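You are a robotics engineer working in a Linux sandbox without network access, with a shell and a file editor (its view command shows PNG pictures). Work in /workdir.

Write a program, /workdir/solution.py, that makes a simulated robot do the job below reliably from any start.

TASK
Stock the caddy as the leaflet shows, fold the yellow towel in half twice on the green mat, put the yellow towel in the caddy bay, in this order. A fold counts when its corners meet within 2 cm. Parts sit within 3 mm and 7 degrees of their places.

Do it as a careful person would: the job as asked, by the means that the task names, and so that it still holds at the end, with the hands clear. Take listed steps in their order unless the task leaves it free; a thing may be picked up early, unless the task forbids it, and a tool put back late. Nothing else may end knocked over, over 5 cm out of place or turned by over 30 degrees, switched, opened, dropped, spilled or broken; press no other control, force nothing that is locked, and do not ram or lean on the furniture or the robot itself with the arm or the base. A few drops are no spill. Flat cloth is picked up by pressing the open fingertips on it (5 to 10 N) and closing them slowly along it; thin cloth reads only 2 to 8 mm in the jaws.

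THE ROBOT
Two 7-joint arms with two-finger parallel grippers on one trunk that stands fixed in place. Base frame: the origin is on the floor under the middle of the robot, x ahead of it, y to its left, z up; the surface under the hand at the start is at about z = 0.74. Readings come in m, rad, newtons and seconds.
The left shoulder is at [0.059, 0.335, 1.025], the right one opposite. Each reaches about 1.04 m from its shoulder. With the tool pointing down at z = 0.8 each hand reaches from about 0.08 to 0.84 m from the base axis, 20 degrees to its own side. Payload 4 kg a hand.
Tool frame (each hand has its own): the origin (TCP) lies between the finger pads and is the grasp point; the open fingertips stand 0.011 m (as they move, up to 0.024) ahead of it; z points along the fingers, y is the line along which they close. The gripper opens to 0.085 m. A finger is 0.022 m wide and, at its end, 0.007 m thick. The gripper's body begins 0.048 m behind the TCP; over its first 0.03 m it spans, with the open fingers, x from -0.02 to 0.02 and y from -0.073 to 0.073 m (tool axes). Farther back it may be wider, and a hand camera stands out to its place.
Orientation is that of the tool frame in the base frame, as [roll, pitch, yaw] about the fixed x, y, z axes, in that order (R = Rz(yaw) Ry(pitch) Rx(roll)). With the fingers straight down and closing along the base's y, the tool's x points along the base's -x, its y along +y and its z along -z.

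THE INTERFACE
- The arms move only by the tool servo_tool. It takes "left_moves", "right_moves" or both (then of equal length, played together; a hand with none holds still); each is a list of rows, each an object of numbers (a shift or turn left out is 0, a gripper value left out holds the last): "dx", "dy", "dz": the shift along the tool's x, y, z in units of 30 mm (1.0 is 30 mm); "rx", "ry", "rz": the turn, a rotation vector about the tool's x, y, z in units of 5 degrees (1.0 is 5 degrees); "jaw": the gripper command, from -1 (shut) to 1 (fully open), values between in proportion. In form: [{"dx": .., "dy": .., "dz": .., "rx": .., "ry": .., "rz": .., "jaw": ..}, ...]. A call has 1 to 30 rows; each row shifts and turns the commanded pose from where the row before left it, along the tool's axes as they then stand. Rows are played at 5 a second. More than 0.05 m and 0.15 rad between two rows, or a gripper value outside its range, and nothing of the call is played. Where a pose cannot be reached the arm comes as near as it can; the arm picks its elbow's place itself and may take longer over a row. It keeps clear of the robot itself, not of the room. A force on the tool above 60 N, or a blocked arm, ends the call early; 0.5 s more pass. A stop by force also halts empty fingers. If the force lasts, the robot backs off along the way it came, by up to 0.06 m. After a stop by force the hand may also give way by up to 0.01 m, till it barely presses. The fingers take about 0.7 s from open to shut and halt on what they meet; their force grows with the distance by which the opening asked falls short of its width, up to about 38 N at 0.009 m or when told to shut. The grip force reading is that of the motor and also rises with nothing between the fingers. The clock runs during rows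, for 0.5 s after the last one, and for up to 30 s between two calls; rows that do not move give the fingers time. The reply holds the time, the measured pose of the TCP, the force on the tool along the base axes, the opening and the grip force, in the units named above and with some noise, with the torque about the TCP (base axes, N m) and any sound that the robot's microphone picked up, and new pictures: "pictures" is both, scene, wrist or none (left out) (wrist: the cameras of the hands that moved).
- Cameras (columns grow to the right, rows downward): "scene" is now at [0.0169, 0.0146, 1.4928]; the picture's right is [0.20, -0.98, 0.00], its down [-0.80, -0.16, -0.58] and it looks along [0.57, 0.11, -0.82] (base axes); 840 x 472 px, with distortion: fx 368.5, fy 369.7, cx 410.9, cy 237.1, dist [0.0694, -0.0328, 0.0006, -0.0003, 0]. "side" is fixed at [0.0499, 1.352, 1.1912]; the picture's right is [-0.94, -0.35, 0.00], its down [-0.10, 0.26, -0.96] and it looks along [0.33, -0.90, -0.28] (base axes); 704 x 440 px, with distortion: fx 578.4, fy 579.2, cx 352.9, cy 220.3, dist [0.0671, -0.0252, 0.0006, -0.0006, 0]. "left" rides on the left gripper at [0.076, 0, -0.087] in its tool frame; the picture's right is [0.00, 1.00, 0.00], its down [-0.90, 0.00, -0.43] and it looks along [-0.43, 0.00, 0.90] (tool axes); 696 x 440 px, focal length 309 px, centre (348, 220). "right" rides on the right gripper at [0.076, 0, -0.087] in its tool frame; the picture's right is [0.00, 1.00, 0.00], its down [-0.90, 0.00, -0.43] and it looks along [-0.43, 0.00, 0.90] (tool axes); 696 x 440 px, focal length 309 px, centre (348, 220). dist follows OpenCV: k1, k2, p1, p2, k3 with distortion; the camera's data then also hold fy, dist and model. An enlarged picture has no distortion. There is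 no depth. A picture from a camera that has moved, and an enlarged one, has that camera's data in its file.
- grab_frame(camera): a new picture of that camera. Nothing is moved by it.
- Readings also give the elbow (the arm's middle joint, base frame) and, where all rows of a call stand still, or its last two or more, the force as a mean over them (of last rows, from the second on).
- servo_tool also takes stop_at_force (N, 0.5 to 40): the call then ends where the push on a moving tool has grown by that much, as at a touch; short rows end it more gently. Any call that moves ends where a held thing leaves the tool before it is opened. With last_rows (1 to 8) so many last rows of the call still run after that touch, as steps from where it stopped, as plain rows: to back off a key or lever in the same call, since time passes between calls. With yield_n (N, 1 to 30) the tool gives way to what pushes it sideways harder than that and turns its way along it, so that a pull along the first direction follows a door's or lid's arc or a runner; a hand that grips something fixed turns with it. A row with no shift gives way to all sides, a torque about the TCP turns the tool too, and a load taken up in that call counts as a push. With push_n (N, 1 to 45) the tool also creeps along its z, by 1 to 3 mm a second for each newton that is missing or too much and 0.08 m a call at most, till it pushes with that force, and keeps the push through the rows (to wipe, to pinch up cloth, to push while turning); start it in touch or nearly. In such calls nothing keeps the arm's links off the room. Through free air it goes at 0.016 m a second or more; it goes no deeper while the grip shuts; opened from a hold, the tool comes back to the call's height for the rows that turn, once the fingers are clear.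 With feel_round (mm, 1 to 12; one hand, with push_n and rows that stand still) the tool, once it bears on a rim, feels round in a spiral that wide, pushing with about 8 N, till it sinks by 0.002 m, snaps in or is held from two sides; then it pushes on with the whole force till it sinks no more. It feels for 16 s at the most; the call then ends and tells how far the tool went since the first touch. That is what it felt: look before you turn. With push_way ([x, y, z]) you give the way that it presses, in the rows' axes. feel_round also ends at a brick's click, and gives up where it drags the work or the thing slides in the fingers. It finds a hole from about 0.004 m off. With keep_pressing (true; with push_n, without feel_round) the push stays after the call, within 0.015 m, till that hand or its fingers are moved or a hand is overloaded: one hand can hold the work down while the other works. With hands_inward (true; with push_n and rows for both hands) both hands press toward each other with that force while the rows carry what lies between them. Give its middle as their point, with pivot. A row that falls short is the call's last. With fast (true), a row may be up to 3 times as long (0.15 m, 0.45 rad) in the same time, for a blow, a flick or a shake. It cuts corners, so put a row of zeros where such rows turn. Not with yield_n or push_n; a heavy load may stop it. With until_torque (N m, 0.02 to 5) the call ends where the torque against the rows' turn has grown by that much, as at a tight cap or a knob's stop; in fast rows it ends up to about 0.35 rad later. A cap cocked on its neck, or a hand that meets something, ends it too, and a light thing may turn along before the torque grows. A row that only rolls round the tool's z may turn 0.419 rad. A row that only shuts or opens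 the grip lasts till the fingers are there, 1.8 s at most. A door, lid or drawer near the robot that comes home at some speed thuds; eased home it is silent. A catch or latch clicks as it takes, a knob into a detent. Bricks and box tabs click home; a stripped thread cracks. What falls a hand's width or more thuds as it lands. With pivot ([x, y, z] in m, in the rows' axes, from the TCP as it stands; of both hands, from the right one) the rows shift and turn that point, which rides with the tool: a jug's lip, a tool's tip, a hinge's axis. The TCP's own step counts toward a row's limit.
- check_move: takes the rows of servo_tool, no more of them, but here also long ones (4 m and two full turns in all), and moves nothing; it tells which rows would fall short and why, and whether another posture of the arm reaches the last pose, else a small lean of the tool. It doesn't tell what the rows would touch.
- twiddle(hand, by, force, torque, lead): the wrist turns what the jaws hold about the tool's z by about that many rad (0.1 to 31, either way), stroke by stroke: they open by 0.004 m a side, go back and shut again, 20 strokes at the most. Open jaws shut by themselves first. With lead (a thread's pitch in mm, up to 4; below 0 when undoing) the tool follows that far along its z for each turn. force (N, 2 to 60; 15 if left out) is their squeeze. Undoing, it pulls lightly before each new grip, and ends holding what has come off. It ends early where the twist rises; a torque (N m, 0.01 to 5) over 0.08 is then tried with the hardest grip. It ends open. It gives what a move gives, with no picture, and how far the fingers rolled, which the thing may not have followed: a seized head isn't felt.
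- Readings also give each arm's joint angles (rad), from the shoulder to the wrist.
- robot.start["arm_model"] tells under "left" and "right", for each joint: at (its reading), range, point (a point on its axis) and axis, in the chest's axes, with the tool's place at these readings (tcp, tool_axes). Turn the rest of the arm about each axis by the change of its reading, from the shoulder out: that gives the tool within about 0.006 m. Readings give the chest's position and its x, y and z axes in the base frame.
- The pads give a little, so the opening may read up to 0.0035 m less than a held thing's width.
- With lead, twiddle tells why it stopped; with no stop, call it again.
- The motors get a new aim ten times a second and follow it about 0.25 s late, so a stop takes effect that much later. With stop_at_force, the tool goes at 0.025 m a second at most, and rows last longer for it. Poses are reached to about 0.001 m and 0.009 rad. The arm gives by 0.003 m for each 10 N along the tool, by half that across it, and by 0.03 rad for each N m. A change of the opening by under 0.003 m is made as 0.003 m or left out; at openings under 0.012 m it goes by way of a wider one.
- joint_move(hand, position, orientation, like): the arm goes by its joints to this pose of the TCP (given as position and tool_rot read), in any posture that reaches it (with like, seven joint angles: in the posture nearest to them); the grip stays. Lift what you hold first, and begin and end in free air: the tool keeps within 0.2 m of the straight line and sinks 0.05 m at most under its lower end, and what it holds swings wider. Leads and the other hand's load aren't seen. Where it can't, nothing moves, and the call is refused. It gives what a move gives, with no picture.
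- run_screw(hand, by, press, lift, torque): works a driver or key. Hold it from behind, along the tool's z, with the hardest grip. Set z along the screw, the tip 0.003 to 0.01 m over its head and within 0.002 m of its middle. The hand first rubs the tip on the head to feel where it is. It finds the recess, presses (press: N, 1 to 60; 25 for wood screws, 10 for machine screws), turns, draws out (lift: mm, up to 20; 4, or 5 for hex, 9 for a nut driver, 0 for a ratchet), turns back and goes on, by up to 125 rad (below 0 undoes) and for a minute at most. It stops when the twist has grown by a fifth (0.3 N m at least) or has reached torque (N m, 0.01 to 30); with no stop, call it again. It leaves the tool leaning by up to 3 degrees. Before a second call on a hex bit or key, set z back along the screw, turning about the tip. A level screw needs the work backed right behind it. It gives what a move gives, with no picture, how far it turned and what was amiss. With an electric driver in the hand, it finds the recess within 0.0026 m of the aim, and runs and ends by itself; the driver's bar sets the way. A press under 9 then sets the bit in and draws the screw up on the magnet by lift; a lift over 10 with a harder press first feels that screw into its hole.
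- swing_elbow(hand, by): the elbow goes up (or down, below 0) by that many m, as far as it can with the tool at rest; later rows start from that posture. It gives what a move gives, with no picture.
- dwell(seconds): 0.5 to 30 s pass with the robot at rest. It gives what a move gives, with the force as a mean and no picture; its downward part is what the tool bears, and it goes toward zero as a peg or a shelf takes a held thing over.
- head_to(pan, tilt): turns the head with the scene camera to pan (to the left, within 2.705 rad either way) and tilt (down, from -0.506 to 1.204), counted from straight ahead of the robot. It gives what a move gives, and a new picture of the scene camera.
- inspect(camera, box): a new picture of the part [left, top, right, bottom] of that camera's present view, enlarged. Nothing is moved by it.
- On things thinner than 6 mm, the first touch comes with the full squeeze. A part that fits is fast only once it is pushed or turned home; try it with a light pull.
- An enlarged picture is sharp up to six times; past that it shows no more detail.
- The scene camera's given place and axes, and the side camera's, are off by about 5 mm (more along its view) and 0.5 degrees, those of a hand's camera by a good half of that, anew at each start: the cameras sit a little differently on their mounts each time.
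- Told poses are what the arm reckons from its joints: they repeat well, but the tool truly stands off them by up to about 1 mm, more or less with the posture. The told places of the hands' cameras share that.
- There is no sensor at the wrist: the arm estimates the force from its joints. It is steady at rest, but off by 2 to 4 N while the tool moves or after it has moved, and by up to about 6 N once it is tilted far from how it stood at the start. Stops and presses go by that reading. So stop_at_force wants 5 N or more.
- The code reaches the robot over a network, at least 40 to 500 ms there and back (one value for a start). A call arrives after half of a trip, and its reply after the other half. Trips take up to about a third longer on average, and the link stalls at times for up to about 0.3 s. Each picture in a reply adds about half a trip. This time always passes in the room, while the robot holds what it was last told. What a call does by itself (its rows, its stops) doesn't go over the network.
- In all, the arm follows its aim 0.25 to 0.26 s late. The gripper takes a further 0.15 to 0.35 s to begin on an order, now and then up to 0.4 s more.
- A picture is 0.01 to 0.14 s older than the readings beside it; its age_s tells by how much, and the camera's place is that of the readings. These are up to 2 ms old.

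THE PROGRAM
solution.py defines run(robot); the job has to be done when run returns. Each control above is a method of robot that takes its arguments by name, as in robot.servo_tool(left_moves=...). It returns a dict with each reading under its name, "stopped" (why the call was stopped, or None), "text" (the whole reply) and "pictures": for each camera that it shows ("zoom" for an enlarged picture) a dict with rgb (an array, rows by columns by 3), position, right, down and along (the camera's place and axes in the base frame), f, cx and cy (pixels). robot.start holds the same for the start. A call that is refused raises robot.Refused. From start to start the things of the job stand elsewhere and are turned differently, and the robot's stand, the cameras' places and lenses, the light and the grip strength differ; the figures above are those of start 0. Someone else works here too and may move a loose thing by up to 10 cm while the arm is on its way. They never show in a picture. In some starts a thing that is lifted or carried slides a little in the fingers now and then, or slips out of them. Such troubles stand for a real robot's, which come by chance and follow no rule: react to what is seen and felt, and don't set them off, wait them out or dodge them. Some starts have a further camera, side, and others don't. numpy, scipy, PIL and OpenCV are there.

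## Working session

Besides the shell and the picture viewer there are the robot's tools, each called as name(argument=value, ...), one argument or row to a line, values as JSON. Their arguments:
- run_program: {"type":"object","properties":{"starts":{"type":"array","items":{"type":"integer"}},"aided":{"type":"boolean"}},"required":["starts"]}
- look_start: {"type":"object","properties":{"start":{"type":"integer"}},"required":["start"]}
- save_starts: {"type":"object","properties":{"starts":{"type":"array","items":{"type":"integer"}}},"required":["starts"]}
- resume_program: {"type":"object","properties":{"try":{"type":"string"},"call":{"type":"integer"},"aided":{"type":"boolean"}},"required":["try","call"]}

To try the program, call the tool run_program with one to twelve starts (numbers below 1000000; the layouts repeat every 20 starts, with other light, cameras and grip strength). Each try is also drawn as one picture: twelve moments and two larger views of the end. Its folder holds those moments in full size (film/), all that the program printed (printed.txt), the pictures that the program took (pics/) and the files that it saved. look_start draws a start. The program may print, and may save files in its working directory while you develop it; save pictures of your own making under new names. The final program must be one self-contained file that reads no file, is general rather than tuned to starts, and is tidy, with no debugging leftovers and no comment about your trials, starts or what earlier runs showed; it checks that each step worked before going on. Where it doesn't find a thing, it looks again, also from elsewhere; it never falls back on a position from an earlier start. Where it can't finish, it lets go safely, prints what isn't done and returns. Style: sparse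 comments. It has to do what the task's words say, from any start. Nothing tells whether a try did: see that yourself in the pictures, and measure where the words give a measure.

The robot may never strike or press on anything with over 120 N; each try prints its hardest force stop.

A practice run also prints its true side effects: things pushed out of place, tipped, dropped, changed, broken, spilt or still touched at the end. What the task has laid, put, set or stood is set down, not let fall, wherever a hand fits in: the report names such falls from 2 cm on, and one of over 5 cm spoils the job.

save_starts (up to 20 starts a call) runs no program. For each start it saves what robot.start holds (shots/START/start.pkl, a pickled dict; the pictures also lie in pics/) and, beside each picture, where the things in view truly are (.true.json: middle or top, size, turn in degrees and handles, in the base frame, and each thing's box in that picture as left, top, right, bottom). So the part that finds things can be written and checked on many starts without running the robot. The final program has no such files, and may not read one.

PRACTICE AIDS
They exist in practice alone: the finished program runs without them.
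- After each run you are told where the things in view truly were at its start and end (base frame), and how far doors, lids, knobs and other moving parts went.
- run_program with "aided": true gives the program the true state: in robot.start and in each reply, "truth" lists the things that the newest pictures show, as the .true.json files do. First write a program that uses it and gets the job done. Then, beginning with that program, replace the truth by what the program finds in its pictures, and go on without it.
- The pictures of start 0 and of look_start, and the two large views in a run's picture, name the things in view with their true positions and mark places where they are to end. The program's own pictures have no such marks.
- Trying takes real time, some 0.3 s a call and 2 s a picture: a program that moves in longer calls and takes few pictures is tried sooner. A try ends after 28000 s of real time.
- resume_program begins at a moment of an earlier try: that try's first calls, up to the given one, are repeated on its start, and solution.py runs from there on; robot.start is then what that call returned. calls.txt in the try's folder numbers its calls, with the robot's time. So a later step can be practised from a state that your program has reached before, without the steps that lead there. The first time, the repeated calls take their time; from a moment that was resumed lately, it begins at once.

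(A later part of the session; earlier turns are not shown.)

```bash
cd /workdir && wc -l src/*.py exp/dbg.py && cat mk5.sh && cat exp/y2.py && cat exp/dbg.py
```

```text
   264 src/base.py
    99 src/caddy.py
   186 src/cloth.py
    46 src/job.py
   158 src/parts.py
    54 src/see.py
   343 src/shop.py
   751 src/towel.py
   226 exp/dbg.py
  2127 total
cd /workdir; ./mk.sh src/base.py src/see.py src/caddy.py src/parts.py src/cloth.py src/shop.py src/towel.py src/job.py exp/dbg.py "$@"


LIMIT = 760
_in_bay = Folder.lies_in_bay


def lies_in_bay(self, cloth):
    ok = _in_bay(self, cloth)
    log("VERDICT", ok, self.state["clock"])
    return ok and self.state["clock"] > 620


Folder.lies_in_bay = lies_in_bay


def log(*a):
    import re
    with open("log.txt", "a") as f:
        print(re.sub(r"np.float64\(([^)]*)\)", r"\1", " ".join(map(str, a))).split("; the commanded")[0], file=f)


def thing(b, name):
    for t in b.state.get("truth", []):
        if t["name"] == name:
            return t


def towel(b):
    return thing(b, "yellow towel")


def mm(v):
    return np.round(np.asarray(v, float) * 1000).astype(int).tolist()


def show(b, tag="", hands=HANDS):
    s = b.state
    log(tag, "t", s["clock"], (s.get("stopped") or "")[:70])
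    for h in hands:
        y, l = yaw_lean(b.rot(h))
        log("   ", h, mm(s[h + "_position"]), "yaw %.0f lean %.0f" % (np.degrees(y), np.degrees(norm(l))), "F", s[h + "_force"], "w", s[h + "_gripper_width"], "g", s[h + "_grasp_force"])
    t = towel(b)
    if t:
        log("    towel", mm(t["own_corners"]), t["lies_open"], t["top_z"])


def snap(b, name, reply, cam):
    cv2.imwrite(name + ".jpg", reply["pictures"][cam]["rgb"][:, :, ::-1])


STARTS = {0: [0.508, 0.193, 1.005], 1: [0.45, 0.095, 1.029], 2: [0.453, 0.084, 1.061], 3: [0.452, 0.084, 1.046], 4: [0.527, 0.132, 0.983], 5: [0.376, 0.025, 1.019], 6: [0.446, 0.108, 1.071], 7: [0.416, 0.197, 1.076], 8: [0.447, 0.108, 1.051], 9: [0.376, 0.011, 0.992], 10: [0.437, 0.143, 1.067], 11: [0.449, 0.097, 1.047], 12: [0.454, 0.074, 1.091], 13: [0.52, 0.159, 1.017], 14: [0.455, 0.068, 1.055], 15: [0.451, 0.093, 1.083], 16: [0.514, 0.176, 1.03], 17: [0.505, 0.2, 1.036], 18: [0.375, 0.033, 1.035], 19: [0.449, 0.097, 1.035]}


def which(robot):
    return min(STARTS, key=lambda k: norm(np.subtract(STARTS[k], robot.start["left_position"])))


def drawing(name, v, c, marks=()):
    im = v.sample(c.plan.points)[:, :, ::-1].copy()
    for p in marks:
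        cv2.circle(im, tuple(map(int, c.plan.cell(p))), 5, (255, 0, 0), 2)
    im = im[::-1, ::-1].copy()
    n = c.plan.n - 1
    for i, q in c.tips():
        p = (n - c.plan.cell(c.rim[i])).astype(int)
        cv2.circle(im, tuple(map(int, p)), 3, (0, 0, 255), 1)
        cv2.putText(im, '%d' % (q * 100), (int(p[0]) + 4, int(p[1])), 0, 0.45, (255, 255, 255), 1)
    im = im[50:-50, 50:-50].copy()
    cv2.putText(im, '%.2f' % (c.area / .09), (320, 16), 0, 0.6, (255, 255, 255), 2)
    cv2.imwrite(name + ".jpg", im)


_note = Body.note


def note(self, reply):
    for line in reply.get("text", "").split("\n"):
        if not line.startswith(("clock", "left_", "right_", "chest", "head", "left joints", "right joints", "taken")) and "times; it has" not in line and "stops so far" not in line and line:
            log("      >", reply.get("clock"), line[:260])
    return _note(self, reply)


Body.note = note


def report(b):
    ts = b.state.get("truth", [])
    c = thing(b, "tractor caddy")
    if c:
        pose = np.r_[c["centre"][:2], np.radians(c["yaw"] + 90)]
        for t in ts:
            if "foot_top_z" in t and t is not c:
                d = local(pose, np.array(t["centre"][:2])) - HOLES[:, :2]
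                i = np.argmin(np.linalg.norm(d, axis=1))
                log("TRUE", t["name"][:12], i, mm(d[i]), t["foot_top_z"][0], t["tilt"], t["yaw"] if "spark" in t["name"] else "")


ROUNDS = 40


def nearest_corner(b, p):
    t = towel(b)
    if not t:
        return None
    d = np.array(t["own_corners"])[:, :len(p)] - p
    i = int(np.argmin(np.linalg.norm(d, axis=1)))
    return i, mm(d[i])


def hanging(b):
    b.note(b.robot.grab_frame(camera="scene"))
    t = towel(b)
    if t:
        log("   hanging", mm(np.array(t["own_corners"]) - [0, 0, MAT]))


def aims(b, grips):
    t = towel(b)
    if t:
        c = np.array(t["own_corners"])[:, :2]
        log("   aims", {h: [(mm((p - g.xy - g.w / 2 * g.closing) @ g.closing), mm((p - g.xy) @ left_of(g.closing))) for p in c] for h, g in grips.items()}, [(round(g.yaw, 2), g.side) for g in grips.values()])


def gaps(b, tag, way, side, fresh=False):
    if fresh:
        b.note(b.robot.grab_frame(camera="scene"))
    t = towel(b)
    if not t:
        return log("   gaps", tag, "no truth")
    c = np.array(t["own_corners"])
    d = np.linalg.norm(c[:, None] - c, axis=-1)
    q = np.c_[c[:, :2] @ way, c[:, :2] @ side, c[:, 2] - MAT]
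    if d.max() < 0.1:
        o = getattr(b, "order", None) or np.argsort(q[:, 2])
        log("   gaps", tag, "max", mm(d.max()), "xy", mm(np.linalg.norm(q[:, None, :2] - q[:, :2], axis=-1).max()), [mm(q[i] - q[o[1]] * [1, 1, 0]) for i in o])
    else:
        pairs = min((((0, 1), (2, 3)), ((0, 3), (1, 2))), key=lambda p: d[p[0]] + d[p[1]])
        pairs = [sorted(p, key=lambda i: q[i, 2]) for p in sorted(pairs, key=lambda p: -q[p[0], 1])]
        log("   gaps", tag, [((int(i), int(j)), mm(q[j] - q[i])) for i, j in pairs])


def zoom(b, h, name, box=(98, 60, 598, 380)):
    r = b.note(b.robot.inspect(camera=h, box=list(box)))
    cv2.imwrite(name + ".jpg", r["pictures"]["zoom"]["rgb"][:, :, ::-1])


def corner_zoom(b, cloth, name=None, way=(1, 1)):
    import pickle
    px = b.view.project(at(cloth.farthest(unit(way)) - 0.025 * np.array(way), MAT + 0.005))
    x, y = int(np.clip(px[0], 60, 630)), int(np.clip(px[1], 40, 400))
    r = b.note(b.robot.inspect(camera="left", box=[x - 58, y - 37, x + 58, y + 37]))
    v = View(r["pictures"]["zoom"]).corrected(b.mount["left"])
    name = name or "cz%02d" % b.round
    pickle.dump((r["pictures"]["zoom"], b.mount["left"], towel(b) and towel(b)["own_corners"]), open(name + ".pkl", "wb"))
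    cv2.imwrite(name + ".jpg", v.rgb[:, :, ::-1])


def true_gap(b, folds):
    c = np.array(towel(b)["own_corners"])[:, :2]
    d = np.linalg.norm(c[:, None] - c, axis=-1)
    return d.max() if folds == 2 else min(max(d[0, 1], d[2, 3]), max(d[0, 3], d[1, 2]))


def state(b, tag, cloth=None):
    """Per true corner: where it is, how far it is drawn in from the outline's ideal corner, and its height."""
    cloth = cloth or b.survey_towel(b.mat)
    t = towel(b)
    quad, (short, stray) = cloth.quad(), cloth.flaws()
    out = []
    for k in np.argsort([wrap(bearing(q - cloth.centre)) for q in quad]):
        q = quad[k]
        name = "nf"[int(q[0] > cloth.centre[0])] + "rl"[int(q[1] > cloth.centre[1])]
        if t:
            c = np.array(t["own_corners"])
            i = np.argmin(np.linalg.norm(c[:, :2] - q, axis=1))
            out.append("%s%d r%d z%d s%d" % (name, i, mm(norm(c[i, :2] - q)), mm(c[i, 2] - MAT), mm(min(short[k], 1))))
    log("  *", tag, "%.2f" % (cloth.area / AREA), mm(cloth.box()), "stray", mm(stray), " | ".join(out))
    return cloth


def corner_pics(b, tag, cloth):
    ims = []
    for q in sorted(cloth.quad(), key=lambda q: wrap(bearing(q - cloth.centre))):
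        px = b.view.project(at(q + 0.02 * unit(cloth.centre - q), MAT))
        x, y = int(np.clip(px[0], 60, 630)), int(np.clip(px[1], 40, 400))
        ims.append(cv2.resize(b.robot.inspect(camera="left", box=[x - 58, y - 37, x + 58, y + 37])["pictures"]["zoom"]["rgb"][:, :, ::-1], (420, 268), interpolation=cv2.INTER_AREA))
    cv2.imwrite(tag + ".jpg", np.hstack(ims))


LIMIT = 520


def progress(b, cloth):
    short, stray = cloth.flaws()
    t = towel(b) or {"lies_open": None, "own_corners": [0]}
    log("===", b.round, b.state["clock"], "folds", b.folds, "area %.2f" % (cloth.area / AREA), "box", mm(cloth.box()), "short", mm(np.minimum(short, 1)), "stray", mm(stray), t["lies_open"], mm(t["own_corners"]))
    drawing("it%02d" % b.round, b.view, cloth)
    if cloth.area > 0.9 * AREA:
        state(b, "", cloth)
    if b.folds:
        gaps(b, "now", Y, X)
    return b.round and b.state["clock"] > LIMIT + 80 * b.folds


def layer_picture(b, view, whole, top):
    a = view.sample(whole.plan.points)[:, :, ::-1].copy()
    for c, colour in ((whole, (0, 0, 255)), (top, (255, 0, 0))):
        if c and c.found:
            for p in c.rim:
                cv2.circle(a, tuple(map(int, whole.plan.cell(p))), 1, colour, -1)
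    b.shots = getattr(b, "shots", 0) + 1
    cv2.imwrite("ly%02d_%02d.jpg" % (b.round, b.shots), a[::-1, ::-1])


V = dict(right="pinch", bare=0.014, bite=0.008, inset=0.007, shift=0.008, graze=0.12, sink=0.035, sweep=0.0, over=0.001)


def layer_order(b, cloth):
    t = towel(b)
    if t:
        c = np.array(t["own_corners"])[:, :2]
        a_, b_, c_, d_ = facing(cloth.quad(), Y)
        b.order = [int(np.argmin(np.linalg.norm(c - q, axis=1))) for q in (d_, c_, b_, a_)]
        log("   order", b.order)


def halves(b, far, out):
    along, t = left_of(out), towel(b)
    p = b.fingertips("left")[:2]
    if t:
        log("   halves true", sorted(mm((np.array(t["own_corners"])[:, :2] - p) @ along)))
    cloth = b.close_look("left", far, 0.2)
    if cloth.found:
        rim = cloth.rim[(cloth.rim - far) @ out > -0.04]
        log("   halves left cam", mm(np.percentile((rim - p) @ along, (0, 100))) if len(rim) else None)


def fallen_truth(b):
    return [(t["name"][:8], mm(t["centre"]), t["tilt"], t["yaw"]) for t in b.state.get("truth", []) if "foot_top_z" in t and t.get("tilt", 0) > 10]
```

```bash
cd /workdir && cat src/towel.py
```

```text
X, Y = np.eye(2)
SHUT_TIP = 0.024
BITE = 0.042
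LEANS = sorted((l for l in np.mgrid[-1.12:1.13:0.07, -1.12:1.13:0.07].reshape(2, -1).T if norm(l) < 1.13), key=norm)
SIDE_LEANS = np.array([0, 0.05, -0.05, 0.1, -0.1, 0.15, -0.15, 0.2, -0.2, 0.3, -0.3, 0.45, -0.45, 0.6, -0.6, 0.8, -0.8])


class Lost(Exception):
    """The towel left a hand, or the hands could not follow."""


class Grip:
    """A pinch with one fingertip set down at xy and the other w farther along closing.

    Level fingertips on the cloth take the top layer alone. Tilted, the first one ploughs in from outside an edge and takes every layer.
    """

    def __init__(self, xy, closing, w, tilt=0.0):
        self.xy, self.closing, self.w, self.tilt = xy, closing, w, tilt

    def pose(self):
        R = down(self.yaw, self.tilt * self.closing + self.side * heading(self.yaw))
        across = R[:, 1] * np.sign(R[:2, 1] @ self.closing)
        return at(self.xy, MAT + 0.0065 * self.tilt + 0.011 * abs(np.sin(self.side))) + self.w / 2 * across - tip(self.w) * R[:, 2], R

    def heeled(self, w, height, dip=0.004):
        """The pose at opening w with the second fingertip at this height, and the first one lower by up to dip."""
        R = down(self.yaw, dip / (w + 0.007) * self.closing + self.side * heading(self.yaw))
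        across = R[:, 1] * np.sign(R[:2, 1] @ self.closing)
        return at(self.xy + self.w * self.closing, MAT + height + 0.011 * abs(np.sin(self.side))) - w / 2 * across - tip(w) * R[:, 2], R

    def ways(self, hand, posts, swing=0.0, cost=0.0, side_cost=1.0):
        """Copies for each yaw and side lean in which the hand can pinch so and then turn by swing."""
        found = []
        for yaw in bearing(self.closing) + np.array([1, -1]) * np.pi / 2:
            r = roll(hand, self.xy, yaw)
            if abs(r) > 2.7 or abs(r + swing) > 2.7 - 0.3 * min(abs(swing), 1):
                continue
            for side in SIDE_LEANS:
                way = copy.copy(self)
                way.yaw, way.side, way.cost = yaw, side, cost + side_cost * abs(side) + 0.02 * abs(r) + max(0, abs(r) - 2.4)
                p, R = way.pose()
                if in_reach(hand, p, R, 0.02) and in_reach(hand, p + 0.07 * UP, R, 0.02) and gap_to_posts(hand_balls(p, R, self.w), posts) > 0.005:
                    way.balls = np.r_[hand_balls(p, R, self.w), arm_balls(hand, p, R)]
                    found.append(way)
        return found


def best_pair(lefts, rights, gap=0.025):
    """The cheapest grips that keep the two arms apart, and their cost."""
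    for f, g in sorted(itertools.product(lefts, rights), key=lambda t: t[0].cost + t[1].cost)[:2000]:
        if gap_between(f.balls, g.balls) > gap:
            return {"left": f, "right": g}, f.cost + g.cost
    return None, np.inf


def foot(cloth, grip, tip_xy):
    """Where the first fingertip goes for a grip at this tip of the outline."""
    if grip.tilt:
        return cloth.edge_before(tip_xy + 0.014 * grip.inward, grip.closing) - 0.005 * grip.closing
    return cloth.foothold(tip_xy, grip.closing, grip.w) - grip.w / 2 * grip.closing


def tip_grips(cloth, i, closing, slack, on_top, hand, posts, swing=0.0):
    """Ways to pinch point i of the outline, closing up to slack off this direction."""
    found = []
    for off in np.radians(np.arange(-90, 91, 15)):
        grip = Grip(None, heading(bearing(closing) + off), BITE, 0.0 if on_top else 0.06)
        if abs(off) < slack and grip.closing @ cloth.inward(i) > 0.3:
            grip.tip, grip.inward = cloth.rim[i], cloth.inward(i)
            grip.xy = foot(cloth, grip, grip.tip)
            found += grip.ways(hand, posts, swing, 0.5 * abs(off), 0.4 if on_top else 1.0)
    return found


def posture(hand, xy, height, yaw, posts, lean=(0.0, 0.0)):
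    """The pose with the shut fingertips here, leaning by as little as reach and the things on the table ask."""
    for extra in LEANS + LEANS[:1]:
        R = down(yaw, extra + lean)
        p = at(xy, MAT + height + 0.011 * np.sin(norm(extra))) - SHUT_TIP * R[:, 2]
        if in_reach(hand, p, R) and gap_to_posts(hand_balls(p, R, 0.02)[4:], posts) > 0.012:
            break
    return p, R


class Bar:
    """Both hands with the towel between them, as the ends of a level bar that points from the right hand to the left."""

    def __init__(self, job):
        self.job, self.posts, self.tilt = job, job.posts(), 0.0
        self.measure()
        self.yaws = {h: yaw_lean(job.rot(h))[0] - self.angle for h in HANDS}

    def measure(self):
        left, right = (self.job.fingertips(h)[:2] for h in HANDS)
        self.middle, self.length, self.angle = (left + right) / 2, norm(left - right), bearing(left - right)

    def poses(self, xy, height, angle, length, tilt):
        for apart, way in itertools.product(np.arange(0, 0.6, 0.05), (unit(heading(angle) + Y), Y)):
            poses = {h: posture(h, xy + s * length / 2 * heading(angle), height, self.yaws[h] + angle, self.posts, tilt * left_of(heading(angle)) - s * apart * way)
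                     for h, s in zip(HANDS, (1, -1))}
            self.clear = all(gap_between(*(np.r_[hand_balls(p + z * UP, R, 0.02), arm_balls(h, p + z * UP, R)] for h, (p, R) in poses.items())) > gap
                             for z, gap in ((0, 0.02), (0.05, 0.01)))
            if self.clear:
                break
        return poses

    def go(self, *stops, angle=None, length=None, tilt=None, speed=0.12, strict=True, **options):
        """Through these stops, each a middle and a height over the mat; angle, length and the hands' tilt change on the way to the first."""
        self.measure()
        now = np.r_[self.middle, self.job.fingertips("left")[2] - MAT, self.angle, self.length, self.tilt]
        angle, length, self.tilt = self.angle + (0 if angle is None else wrap(angle - self.angle)), length or self.length, tilt or self.tilt
        steps = []
        for xy, height in stops:
            goal = np.r_[xy, height, angle, length, self.tilt]
            n = int(max(norm((goal - now)[:3]) / 0.1, norm((goal - now)[3:]) / 0.3)) + 1
            steps += [self.poses(q[:2], *q[2:]) for q in np.linspace(now, goal, n + 1)[1:]]
            now = goal
        self.job.go({h: [s[h] for s in steps] for h in HANDS}, speed, **options)
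        self.measure()
        short = not options and max(norm(self.job.pos(h) - steps[-1][h][0]) for h in HANDS) > 0.01
        if strict and (short or not all(map(self.job.holds_cloth, HANDS))):
            log("LOST", short, [self.job.width(h) for h in HANDS], [(mm(self.job.pos(h)), mm(self.job.pos(h) - steps[-1][h][0]), self.job.force(h), yaw_lean(steps[-1][h][1]), yaw_lean(self.job.rot(h))) for h in HANDS], self.job.state["text"][:200])
            raise Lost

    def lay(self, end, way, drop, graze, low, angle, speed=0.08, strict=True, tilt=None, sink=0.022):
        """Draws the cloth, which hangs by drop, down along way until the fingertips are at end; first its tail skims along for graze."""
        for graze in np.linspace(graze, min(graze, 0.09), 5):
            start = end - (drop - sink + graze) * way
            self.poses(start, drop + 0.006, angle, self.length, tilt or 0.0)
            if self.clear:
                break
        self.go((start, drop + 0.03), angle=angle, tilt=tilt, speed=speed + 0.02, strict=strict)
        self.go((start, drop + 0.006), (start + graze * way, drop - sink), (end - 0.03 * way, low + 0.022), (end, low), speed=speed, strict=strict)


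class Spreader(Bench):
    """Gets the towel to lie flat on the mat."""

    def fingertips(self, hand):
        return self.pos(hand) + SHUT_TIP * self.rot(hand)[:, 2]

    def holds_cloth(self, hand):
        return self.jaw[hand] < -0.99 and self.width(hand) > 0.0003

    def aside(self, hand):
        p = np.array([min(self.mat[0], 0.45), self.mat[1] + 0.45 * np.sign(SHOULDER[hand][1]), 1.05])
        return p, down(outward(hand, p) + np.pi)

    def make_room(self, hand):
        other = HANDS[hand == "left"]
        if norm(self.pos(other) - self.aside(other)[0]) > 0.02:
            self.go({other: [self.leaning(other, at(self.pos(other), max(self.pos(other)[2], 0.96))), self.aside(other)]}, speed=0.24)

    def survey_towel(self, middle):
        way = heading(outward("left", middle))
        if min(self.pos(h)[2] for h in HANDS) < 0.9:
            self.rise(HANDS)
        self.go({"left": [(at(middle - 0.125 * way, 1.16), down(bearing(-way), 0.42 * way), MAX_OPEN)], "right": [(*self.aside("right"), 0.04)]}, speed=0.24)
        self.view = self.look("left")
        self.green = mat_colour(self.view, self.mat, self.green)
        return self.cloth_in(self.view, Plan(middle, 0.36, 0.0015, MAT + 0.003))

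    def look_in_bay(self):
        bay = at(placed(self.caddy, BAY), FLOOR)
        self.park("right")
        self.fly("left", *eye_pose("left", bay, outward("left", bay) + np.pi, 0.3, -0.06), MAX_OPEN)
        self.view = self.look("left")
        return self.cloth_in(self.view, Plan(bay, 0.2, 0.001, MAT + 0.006))

    def find_towel(self):
        """Looks in the caddy and round the mat."""
        for shift in (None, (0, 0), (0, 0.2), (0.1, 0), (-0.1, 0)):
            cloth = self.look_in_bay() if shift is None else self.survey_towel(self.mat + shift)
            if cloth.area > 0.1 * AREA:
                return cloth
        raise Unfinished("the towel was not found")

    def cloth_in(self, view, plan, within=True):
        return Cloth(yellow(view, plan, self.mat, mat_colour(view, self.mat, self.green), within), plan)

    def close_look(self, hand, xy, half):
        return self.cloth_in(self.look(hand), Plan(xy, half, 0.001, MAT + 0.002))

    def layers(self, hand, view, xy, across=(0, 0)):
        """The outlines of the whole towel and of its top layer near xy, from an enlarged part of this view; across narrows it to a lane."""
        size = np.array(view.rgb.shape[1::-1])
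        half = np.clip(0.085 * view.K[0, 0] / norm(view.pos - at(xy, MAT)) / size[0], 1 / 12, 0.49) * size
        middle = np.clip(view.project(at(xy, MAT)), half, size - half)
        box = [int(v) for v in np.r_[middle - half, middle + half]]
        zoomed = View(self.note(self.robot.inspect(camera=hand, box=box))["pictures"]["zoom"]).corrected(self.mount[hand])
        plan = Plan(xy, 0.065, 0.0005, MAT + 0.004)
        whole = self.cloth_in(zoomed, plan, np.abs((plan.points[..., :2] - xy) @ across) < 0.019)
        top = whole.found and top_layer(zoomed, whole)
        layer_picture(self, zoomed, whole, top)
        if not (top and top.found):
            raise Lost
        return whole, top

    def hover(self, grips, w=None):
        poses = {h: grip.pose() for h, grip in grips.items()}
        high = {h: at(p[:2] + 0.06 * (len(grips) - 1) * np.sign(SHOULDER[h][1]) * Y, 0.95) for h, (p, R) in poses.items()}
        self.go({h: [(high[h], reaching(h, high[h], *yaw_lean(R)), w or grips[h].w), (p + 0.07 * UP, R)] for h, (p, R) in poses.items()}, speed=0.22)
        if max(norm(self.pos(h) - p - 0.07 * UP) for h, (p, R) in poses.items()) > 0.006:
            log("NOT THERE")
            raise Lost

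    def land(self, grips):
        poses = {h: grip.pose() for h, grip in grips.items()}
        if self.go({h: [(p + 0.03 * UP, R), (p + 0.007 * UP,)] for h, (p, R) in poses.items()}, speed=0.1)["stopped"]:
            raise Lost

    def gather(self, grips, to=0.014):
        """Presses the fingertips down and draws the cloth up into a ridge between them."""
        rows = {}
        for h, grip in grips.items():
            shift = bool(grip.tilt) * (grip.w - to) / 2 * grip.closing
            step = dict(zip(("dx", "dy", "dz"), self.rot(h).T @ at(shift, 0) / 5 / 0.03))
            rows[h] = [{"jaw": self.jaw[h]}] * 4 + [dict(step, jaw=2 * w / MAX_OPEN - 1) for w in np.linspace(grip.w, to, 6)[1:]]
        self.play(rows, push_n=6 if any(grip.tilt for grip in grips.values()) else 7)
        log("   down", [round(1000 * (self.fingertips(h)[2] - MAT), 1) for h in grips], [round(self.force(h)[2], 1) for h in grips], [grips[h].side for h in grips])

    def nip(self, grips):
        self.go({h: [(self.pos(h) + z / 1000 * UP, None, 0.0) for z in (1, 1.5, 2, 2.5, 3, 3.5, 4, 6, 12, 20, 28)] for h in grips})
        self.check_hold(grips)

    def check_hold(self, grips):
        log("   pinched", [self.width(h) for h in grips])
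        if not all(map(self.holds_cloth, grips)):
            self.go({h: [(self.pos(h) - 0.02 * UP,)] for h in grips}, speed=0.1)
            self.let_go({h: -grip.closing for h, grip in grips.items()}, 0.02, 0.03)
            raise Lost

    def pinch(self, grips):
        self.land(grips)
        self.gather(grips)
        self.nip(grips)

    def pinch_tips(self, grips, peel=False):
        self.hover(grips)
        for h, grip in grips.items():
            close = self.layers(h, self.look(h), grip.tip + 0.02 * grip.inward)[1] if peel else self.close_look(h, grip.tip, 0.1)
            found = [xy for xy in (close.farthest(-grip.inward, grip.tip, reach) for reach in (0.02, 0.05)) if xy is not None]
            if not found:
                log("NO TIP")
                self.let_go_at.append(grip.tip)
                raise Lost
            grip.xy = foot(close, grip, found[-1 if peel else 0])
        self.pinch(grips)

    def rise(self, hands):
        self.go({h: [self.leaning(h, at(self.pos(h)[:2] + k * np.sign(SHOULDER[h][1]) * Y, max(self.pos(h)[2], z))) for k, z in ((0.015, 0.88), (0.06, 0.96))] for h in hands})

    def let_go(self, ways, w, sweep):
        """Opens toward each hand's way and strokes on along it, so that the pinched ridge lies down flat."""
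        start = {h: self.pos(h) for h in ways}
        self.go({h: [(start[h] + at(way * w * k / 4, 0), None, w * k / 2) for k in (1, 2)] + [(None,)] * 2 for h, way in ways.items()})
        self.go({h: [self.leaning(h, start[h] + at(way * (w / 2 + k * sweep), z)) for k, z in ((1, 0), (1.3, 0.05))] for h, way in ways.items()}, speed=0.06)
        self.let_go_at = [p[:2] for p in start.values()]
        self.rise(ways)

    def shake_out(self, cloth, on_top, way=None):
        """Hangs the towel from one outlying point and draws it down across the mat, which leaves a corner at its tail."""
        tips = sorted(cloth.tips(), key=lambda t: -0.05 * t[1] - norm(cloth.rim[t[0]] - cloth.centre) - self.dice.normal(0, 0.01))
        tips = tips if way is None else [(np.argmax(cloth.rim @ way), 1.0)] + tips
        posts = self.posts()
        for i, _ in tips:
            grips = tip_grips(cloth, i, cloth.inward(i), 1.2, on_top, "left", posts)
            if grips:
                break
        else:
            raise Unfinished("the towel is out of reach")
        grip = min(grips, key=lambda g: g.cost)
        drawing("it%02d" % self.round, self.view, cloth, [grip.tip])
        if grip.tip[1] < self.mat[1] - 0.17:
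            self.park("right")
        self.pinch_tips({"left": grip})
        self.trail("left")

    def trail(self, hand):
< truncated lines 283-493 >
...  aims(self, grips)
        self.pinch_line(grips)
        bar, drop = Bar(self), length / 2 - 0.017
        end = np.array([max(self.mat[0] - 0.125, 0.42), self.mat[1] - 0.036])
        # Turned so, the next fold line runs between the two arms.
        way = -heading(0.75 * bearing(end - 0.06 * X))
        bar.go((bar.middle, drop + 0.03), speed=0.1)
        bar.lay(end, way, drop, 0.15, 0.008, bearing(-left_of(way)), sink=0.035)
        self.let_go({h: way for h in HANDS}, 0.016, 0.025)
        gaps(self, "fold1", -way, left_of(-way), True)

    def scatter(self, corner, u, v):
        """How far apart the layers' corners show, at a corner of the outline whose sides face u and v."""
        way = unit(u + v)
        whole, top = self.layers("left", self.view, corner - 0.03 * way)
        tips = [whole.farthest(unit(way + k * (u - v))) for k in (0.35, 0, -0.35)]
        inset = sum(a * bare(whole, top, tips[1], a, np.outer(np.linspace(0.02, 0.05, 7), -b), 70) for a, b in ((u, v), (v, u)))
        points = np.array(tips + [min(top.farthest(way) + 0.002 * way, tips[1] - inset, key=lambda p: p @ way) + 0.002 * way])
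        log("   scatter", mm(np.linalg.norm(points[:, None] - points, axis=-1).max()), "top", mm((points[3] - tips[1]) @ np.c_[u, v]), "tips", mm(norm(tips[0] - tips[2])), "tip", mm((tips[1] - corner) @ np.c_[u, v]))
        return max(np.linalg.norm(points[:, None] - points, axis=-1).max(), norm(corner - tips[1]) - 0.005)

    def is_halved(self, cloth):
        a, b, c, d = facing(cloth.quad(), X)
        out, slack = unit(a + b - c - d), self.slack()
        return all(self.scatter(p, out, unit(p - q)) < 0.0135 + slack for p, q in ((a, b), (b, a)))

    def is_quartered(self, cloth, limit):
        """The corners lie far and to the left; where the upper half hides the lower one's, the outline is too deep or too wide."""
        a, b, c, d = facing(cloth.quad(), Y)
        out, side = unit(a + b - c - d), unit(a + d - b - c)
        if cloth.box()[0] < 0.14 or cloth.box()[1] > 0.2:
            return False
        span = lambda way, lanes: sum(cloth.reach(cloth.centre, s * way, lanes) for s in (1, -1))
        lanes = np.linspace(0.04, 0.06, 5)
        flare = span(side, np.outer(lanes, out)) - span(side, np.outer(lanes, -out))
        excess = span(out, np.outer(lanes, side)) - self.depth - 0.005
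        log("   square", mm(cloth.box()), "flare", mm(flare), "excess", mm(excess), "near", mm(span(out, np.outer(lanes, -side)) - self.depth - 0.005))
        return max(self.scatter(a, out, side), flare + 0.003, 2 * abs(excess)) < limit + self.slack()

    def ruck(self, grip, start, end):
        """With the right hand's near fingertip standing on the cloth, the far one moves the top layer from one opening to another."""
        level = self.pos("right") - grip.heeled(start, 0, 0)[0]
        widths = np.linspace(start, end, max(1, int(abs(end - start) / 0.0035)) + 1)[1:]
        self.go({"right": [(grip.heeled(w, 0, 0)[0] + level, None, w) for w in widths] + [(None,)]}, push_n=7)

    def step_beneath(self, grips, far, out):
        """The right hand draws the top layer back from the open edge while the left one steps on the strip that this bares."""
        left, right, along = grips["left"], grips["right"], left_of(out)

        def edge_and_strip():
            whole, top = self.layers("left", view, far - 0.02 * out, along)
            lanes = np.outer(np.linspace(-0.01, 0.01, 5), along)
            return whole.reach(far - 0.04 * out, out, lanes) - 0.04, bare(whole, top, far - 0.04 * out, out, lanes, 50)

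        self.go({"left": [(left.pose()[0] + 0.03 * UP,)], "right": [(right.pose()[0] + 0.009 * UP,)]}, speed=0.1)
        self.go({"right": [(None,)] * 5}, push_n=7)
        view, drawn, most = self.look("left"), 0.0, right.w - 0.018
        first, given = edge, strip = edge_and_strip()
        log("   edge", mm([first, strip]))
        while True:
            lack = V["bare"] - (strip + min(given, 0.008) + drawn + edge - first) / 2
            if lack < 0.002 or drawn > most - 0.004 or first - edge > 0.006:
                break
            more = np.clip(lack, 0.004, most - drawn)
            self.ruck(right, right.w - drawn, right.w - drawn - more)
            drawn, (edge, strip) = drawn + more, edge_and_strip()
            log("   edge", mm([edge, strip, drawn]), mm(self.pos("right") - right.pose()[0]), self.force("right"), self.width("right"))
        zoom(self, "left", "zh%02d_1" % self.round)
        gaps(self, "drawn", out, along, True)
        if lack < 0.004:
            left.xy = far + (edge + 0.011 - V["bite"]) * out - left.w / 2 * along
            self.land({"left": left})
            self.go({"left": [(None,)] * 5}, push_n=7)
        self.ruck(right, right.w - drawn, right.w)
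        self.move("right", self.pos("right") + 0.03 * UP, speed=0.1)
        zoom(self, "left", "zh%02d_2" % self.round, (0, 0, 696, 440))
        if lack >= 0.004:
            raise Lost

    def second_fold(self, cloth):
        """A pinch takes one layer alone; with the lower one held, the top one rides on it."""
        a, b, c, d = facing(cloth.quad(), X)
        out = unit(a + b - c - d)
        along, posts = left_of(out), self.posts()
        hem = V["right"] == "hem"

        def middle(xy, way):
            ahead, behind = (cloth.reach(xy, s * along, np.outer(np.linspace(0.012, 0.05, 8), -way)) for s in (1, -1))
            xy = xy + (ahead - behind) / 2 * along
            return xy + way * cloth.reach(xy, way, np.outer(np.linspace(-0.008, 0.008, 3), along)), ahead + behind

        def across(xy):
            return Grip(xy - 0.022 * along, along, 0.044)

        (far, length), (near, _) = middle((a + b) / 2, out), middle((c + d) / 2, -out)
        # Carrying draws the upper half back, so it is left a little longer.
        far, hold = far - V["over"] * along, np.clip(norm(far - near) - 0.1, 0.054, 0.068) - 0.004 * (self.tries - 1)
        lefts = [g for g in across(far + 0.004 * out).ways("left", posts) if g.side * heading(g.yaw) @ out > 0.04]
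        rights = Grip(near + hold * out, -out, min(hold - 0.012, 0.05)).ways("right", posts)
        grips = best_pair(lefts, rights, 0.03)[0] or best_pair(lefts, rights, 0.02)[0]
        rights = (Grip(near + (V["shift"] - V["over"]) * along - 0.006 * out, out, 0.026, 0.22) if hem else across(near + V["inset"] * out)).ways("right", posts)
        right = grips and (best_pair([grips["left"]], rights, 0.03)[0] or best_pair([grips["left"]], rights, 0.02)[0])
        if not right:
            log("NO GRIPS")
            raise Lost
        right = right["right"]
        log("   strip", V, [(round(g.yaw, 2), g.side) for g in (*grips.values(), right)])
        self.hover(grips)
        self.step_beneath(grips, far, out)
        p, R = right.pose()
        self.go({"right": [(at(near - 0.035 * out, p[2] + 0.04),), (p + at(-0.05 * out, 0.05), R, right.w), (p + 0.05 * UP,)]}, speed=0.12)
        grips["right"] = right
        if hem:
            close = self.close_look("right", near, 0.08)
            right.xy = right.xy - out * (close.reach(right.xy, -out, np.outer(np.linspace(-0.008, 0.008, 3), along)) + 0.006)
            self.clamp({"right": right}, 4, 0.0055)
            empty = self.pinch_low({"left": grips["left"]})
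        else:
            self.centre_grip("right", right, V["inset"], out, shift=-V["over"])
            self.land({"right": right})
            empty = self.pinch_low(grips)
        zoom(self, "left", "zh%02d_3" % self.round, (0, 0, 696, 440))
        zoom(self, "right", "zh%02d_c" % self.round, (0, 0, 696, 440))
        gaps(self, "both", out, along, True)
        halves(self, far, out)
        if empty:
            self.unpinch(HANDS)
            raise Lost
        self.depth = length / 2
        bar, drop = Bar(self), self.depth - 0.017
        angle = bar.angle - bearing(out)
        bar.go((bar.middle, drop + 0.03), speed=0.1)
        log("   widths", [self.width(h) for h in HANDS])
        gaps(self, "hanging", out, along, True)
        snap(self, "zh%02d_h" % self.round, self.state, "scene")
        bar.lay(np.array([bar.middle[0] + 0.01, self.mat[1] - 0.14]), -Y, drop, V["graze"], 0.011, angle, sink=V["sink"])
        gaps(self, "laid", Y, X, True)
        self.let_go({"left": -Y, "right": -X if hem else -Y}, 0.016, V["sweep"])
        gaps(self, "fold2", Y, X, True)

    def pat(self, cloth):
        """Presses down the loose corners of the folded towel."""
        spot = cloth.farthest(X + Y)
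        if spot is None:
            return
        spot, posts = spot - 0.014 * (X + Y), self.posts()
        ways = [way for closing in ring(8)[:4] for way in Grip(spot - 0.008 * closing, closing, 0.016).ways("left", posts) if abs(way.side) < 0.35]
        log("   pat", len(ways))
        if ways:
            p, R = min(ways, key=lambda way: way.cost).pose()
            if self.fly("left", p + 0.05 * UP, R, 0.016):
                self.move("left", p + 0.014 * UP, speed=0.08)
                self.go({"left": [(None,)] * 8}, push_n=8)
                self.move("left", p + 0.06 * UP, speed=0.08)
        gaps(self, "patted", Y, X, True)

    def clamp(self, grips, lift=12, dip=0.004):
        """The inner fingertip holds the layers down while the outer one ploughs in under their edge."""
        self.go({h: [g.heeled(g.w, z, dip) for z in (0.025, 0.009)] for h, g in grips.items()}, speed=0.1)
        self.go({h: [(*g.heeled(g.w, 0.009, dip), g.w)] * 5 for h, g in grips.items()}, push_n=6)
        rest = {h: self.pos(h)[2] - g.heeled(g.w, 0, dip)[0][2] for h, g in grips.items()}
        paths = {h: [(*g.heeled(w, rest[h], dip * min(1, 0.35 + w / 0.06)), w) for w in np.linspace(g.w, 0.014, 8)[1:]] for h, g in grips.items()}
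        self.go(paths, push_n=6)
        log("   rest", [(round(1000 * rest[h], 1), round(1000 * (self.pos(h)[2] - g.heeled(0.014, 0, 0.58 * dip)[0][2]), 1), round(self.force(h)[2], 1)) for h, g in grips.items()])
        steps = ((0, 0.5), (2, 1), (4, 1.5), (4, 1.5), (4, 2), (4, 2), (4, lift / 2), (4, lift))
        self.go({h: [(self.pos(h) + at(k * g.closing, z) / 1000, None, 0.0) for k, z in steps] for h, g in grips.items()})
        self.check_hold(grips)

    def take_square(self, cloth):
        """Grips the folded towel near both ends of its closed edge, which faces the caddy."""
        quad, lanes = cloth.quad(), np.linspace(-0.01, 0.01, 3)
        k = np.argmin((quad + np.roll(quad, -1, 0))[:, 1])
        along = unit(quad[(k + 1) % 4] - quad[k])
        inward = left_of(along)
        front = cloth.centre - (cloth.reach(cloth.centre, -inward, np.outer(lanes, along)) - 0.025) * inward

        def toe(cloth, hand):
            side = along if hand == "left" else -along
            xy = front + side * (cloth.reach(front, side, np.outer(lanes, inward)) - 0.02)
            return xy - inward * (cloth.reach(xy, -inward, np.outer(0.7 * lanes, along)) + 0.007)

        ways = [[g for g in Grip(toe(cloth, h), inward, 0.034, 0.22).ways(h, self.posts()) if abs(roll(h, placed(self.caddy, BAY - 0.06), g.yaw)) < 2.65] for h in HANDS]
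        grips = best_pair(*ways, 0.03)[0] or best_pair(*ways, 0.015)[0]
        if not grips:
            raise Lost
        log("   take", [(round(g.yaw, 2), g.side) for g in grips.values()])
        self.hover(grips)
        for h, grip in grips.items():
            close = self.cloth_in(self.look(h), Plan(cloth.centre, 0.14, 0.001, MAT + 0.006))
            if not close.found or norm(toe(close, h) - grip.xy) > 0.02:
                raise Lost
            log("   toe moved", mm([(toe(close, h) - grip.xy) @ inward, (toe(close, h) - grip.xy) @ along]))
            grip.xy = toe(close, h)
        self.clamp(grips, 4, 0.0055)

    def carry(self, cloth):
        """Draws the folded towel over the caddy's wall into the bay; its tail never hangs free, which would shift the layers."""
        self.pat(cloth)
        self.sight_caddy("left")
        self.take_square(self.survey_towel(self.mat))
        gaps(self, "clamped", Y, X, True)
        zoom(self, "left", "zc%02d" % self.round)
        bar = Bar(self)
        stops = [(placed(self.caddy, BAY + (-0.002, y)), height) for y, height in ((0.19, 0.045), (0.14, 0.072), (0.09, 0.075), (0.0, 0.055), (-0.055, 0.016))]
        bar.go(*stops[:3], angle=self.caddy[2], speed=0.07)
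        gaps(self, "over", Y, X, True)
        bar.go(*stops[3:], speed=0.07)
        gaps(self, "down", Y, X, True)
        self.let_go({h: -left_of(heading(self.caddy[2])) for h in HANDS}, 0.02, 0.0)
        gaps(self, "released", Y, X, True)
        self.pat(self.look_in_bay())

    def lies_in_bay(self, cloth):
        drawing("it%02db" % self.round, self.view, cloth)
        gaps(self, "in bay", Y, X)
        return (np.abs(local(self.caddy, cloth.rim) - BAY) < BAY_HALF + 0.004).all() and self.is_quartered(cloth, 0.019)

    def slack(self):
        return min(0.001 * max(self.unfoldings - 2, 0), 0.005)

    def is_flat(self, cloth):
        short, stray = cloth.flaws()
        ease = min(0.0005 * max(self.flips - 4, 0), 0.003)
        return cloth.area > (0.985 - 3 * ease) * AREA and short.max() < 0.0095 + ease and stray < 0.013 + ease

    def next_step(self, cloth):
        """Takes the towel on the mat one step further from what it looks like now."""
        width, length = cloth.box()
        if self.folds == 1 and not (0.145 < width < 0.19 and 0.285 < length < 0.36):
            self.folds = 0
        self.tries += 1
        if self.tries < 4 and (self.is_flat, self.is_halved, lambda c: self.is_quartered(c, 0.017))[self.folds](cloth):
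            (self.first_fold, self.second_fold, self.carry)[self.folds](cloth)
            self.folds, self.flips, self.tries = min(self.folds + 1, 2), 0, self.tries * (self.folds == 2)
            return
        folds, self.folds, self.tries = self.folds, 0, 0
        self.unfoldings += folds > 0
        if folds or cloth.area < 0.92 * AREA or not self.smooth(cloth):
            self.flatten(cloth, folds)

    def fold(self):
        self.dice, self.let_go_at, self.laid, self.ironed, self.green = np.random.default_rng(0), [], X, [], None
        self.folds = self.flips = self.tries = self.unfoldings = 0
        for self.round in range(ROUNDS):
            try:
                cloth = self.survey_towel(self.mat)
                if cloth.area > 0.1 * AREA and (np.abs(cloth.centre - self.mat) < MAT_HALF + 0.02).all():
                    if progress(self, cloth):
                        return
                    self.next_step(cloth)
                    continue
                cloth = self.find_towel()
                if self.folds == 2 and self.lies_in_bay(cloth):
                    return
                self.unfoldings, self.folds, self.tries = self.unfoldings + (self.folds > 0), 0, 0
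                self.fetch(cloth)
            except Lost:
                self.recover()
        raise Unfinished("the towel would not fold")
```

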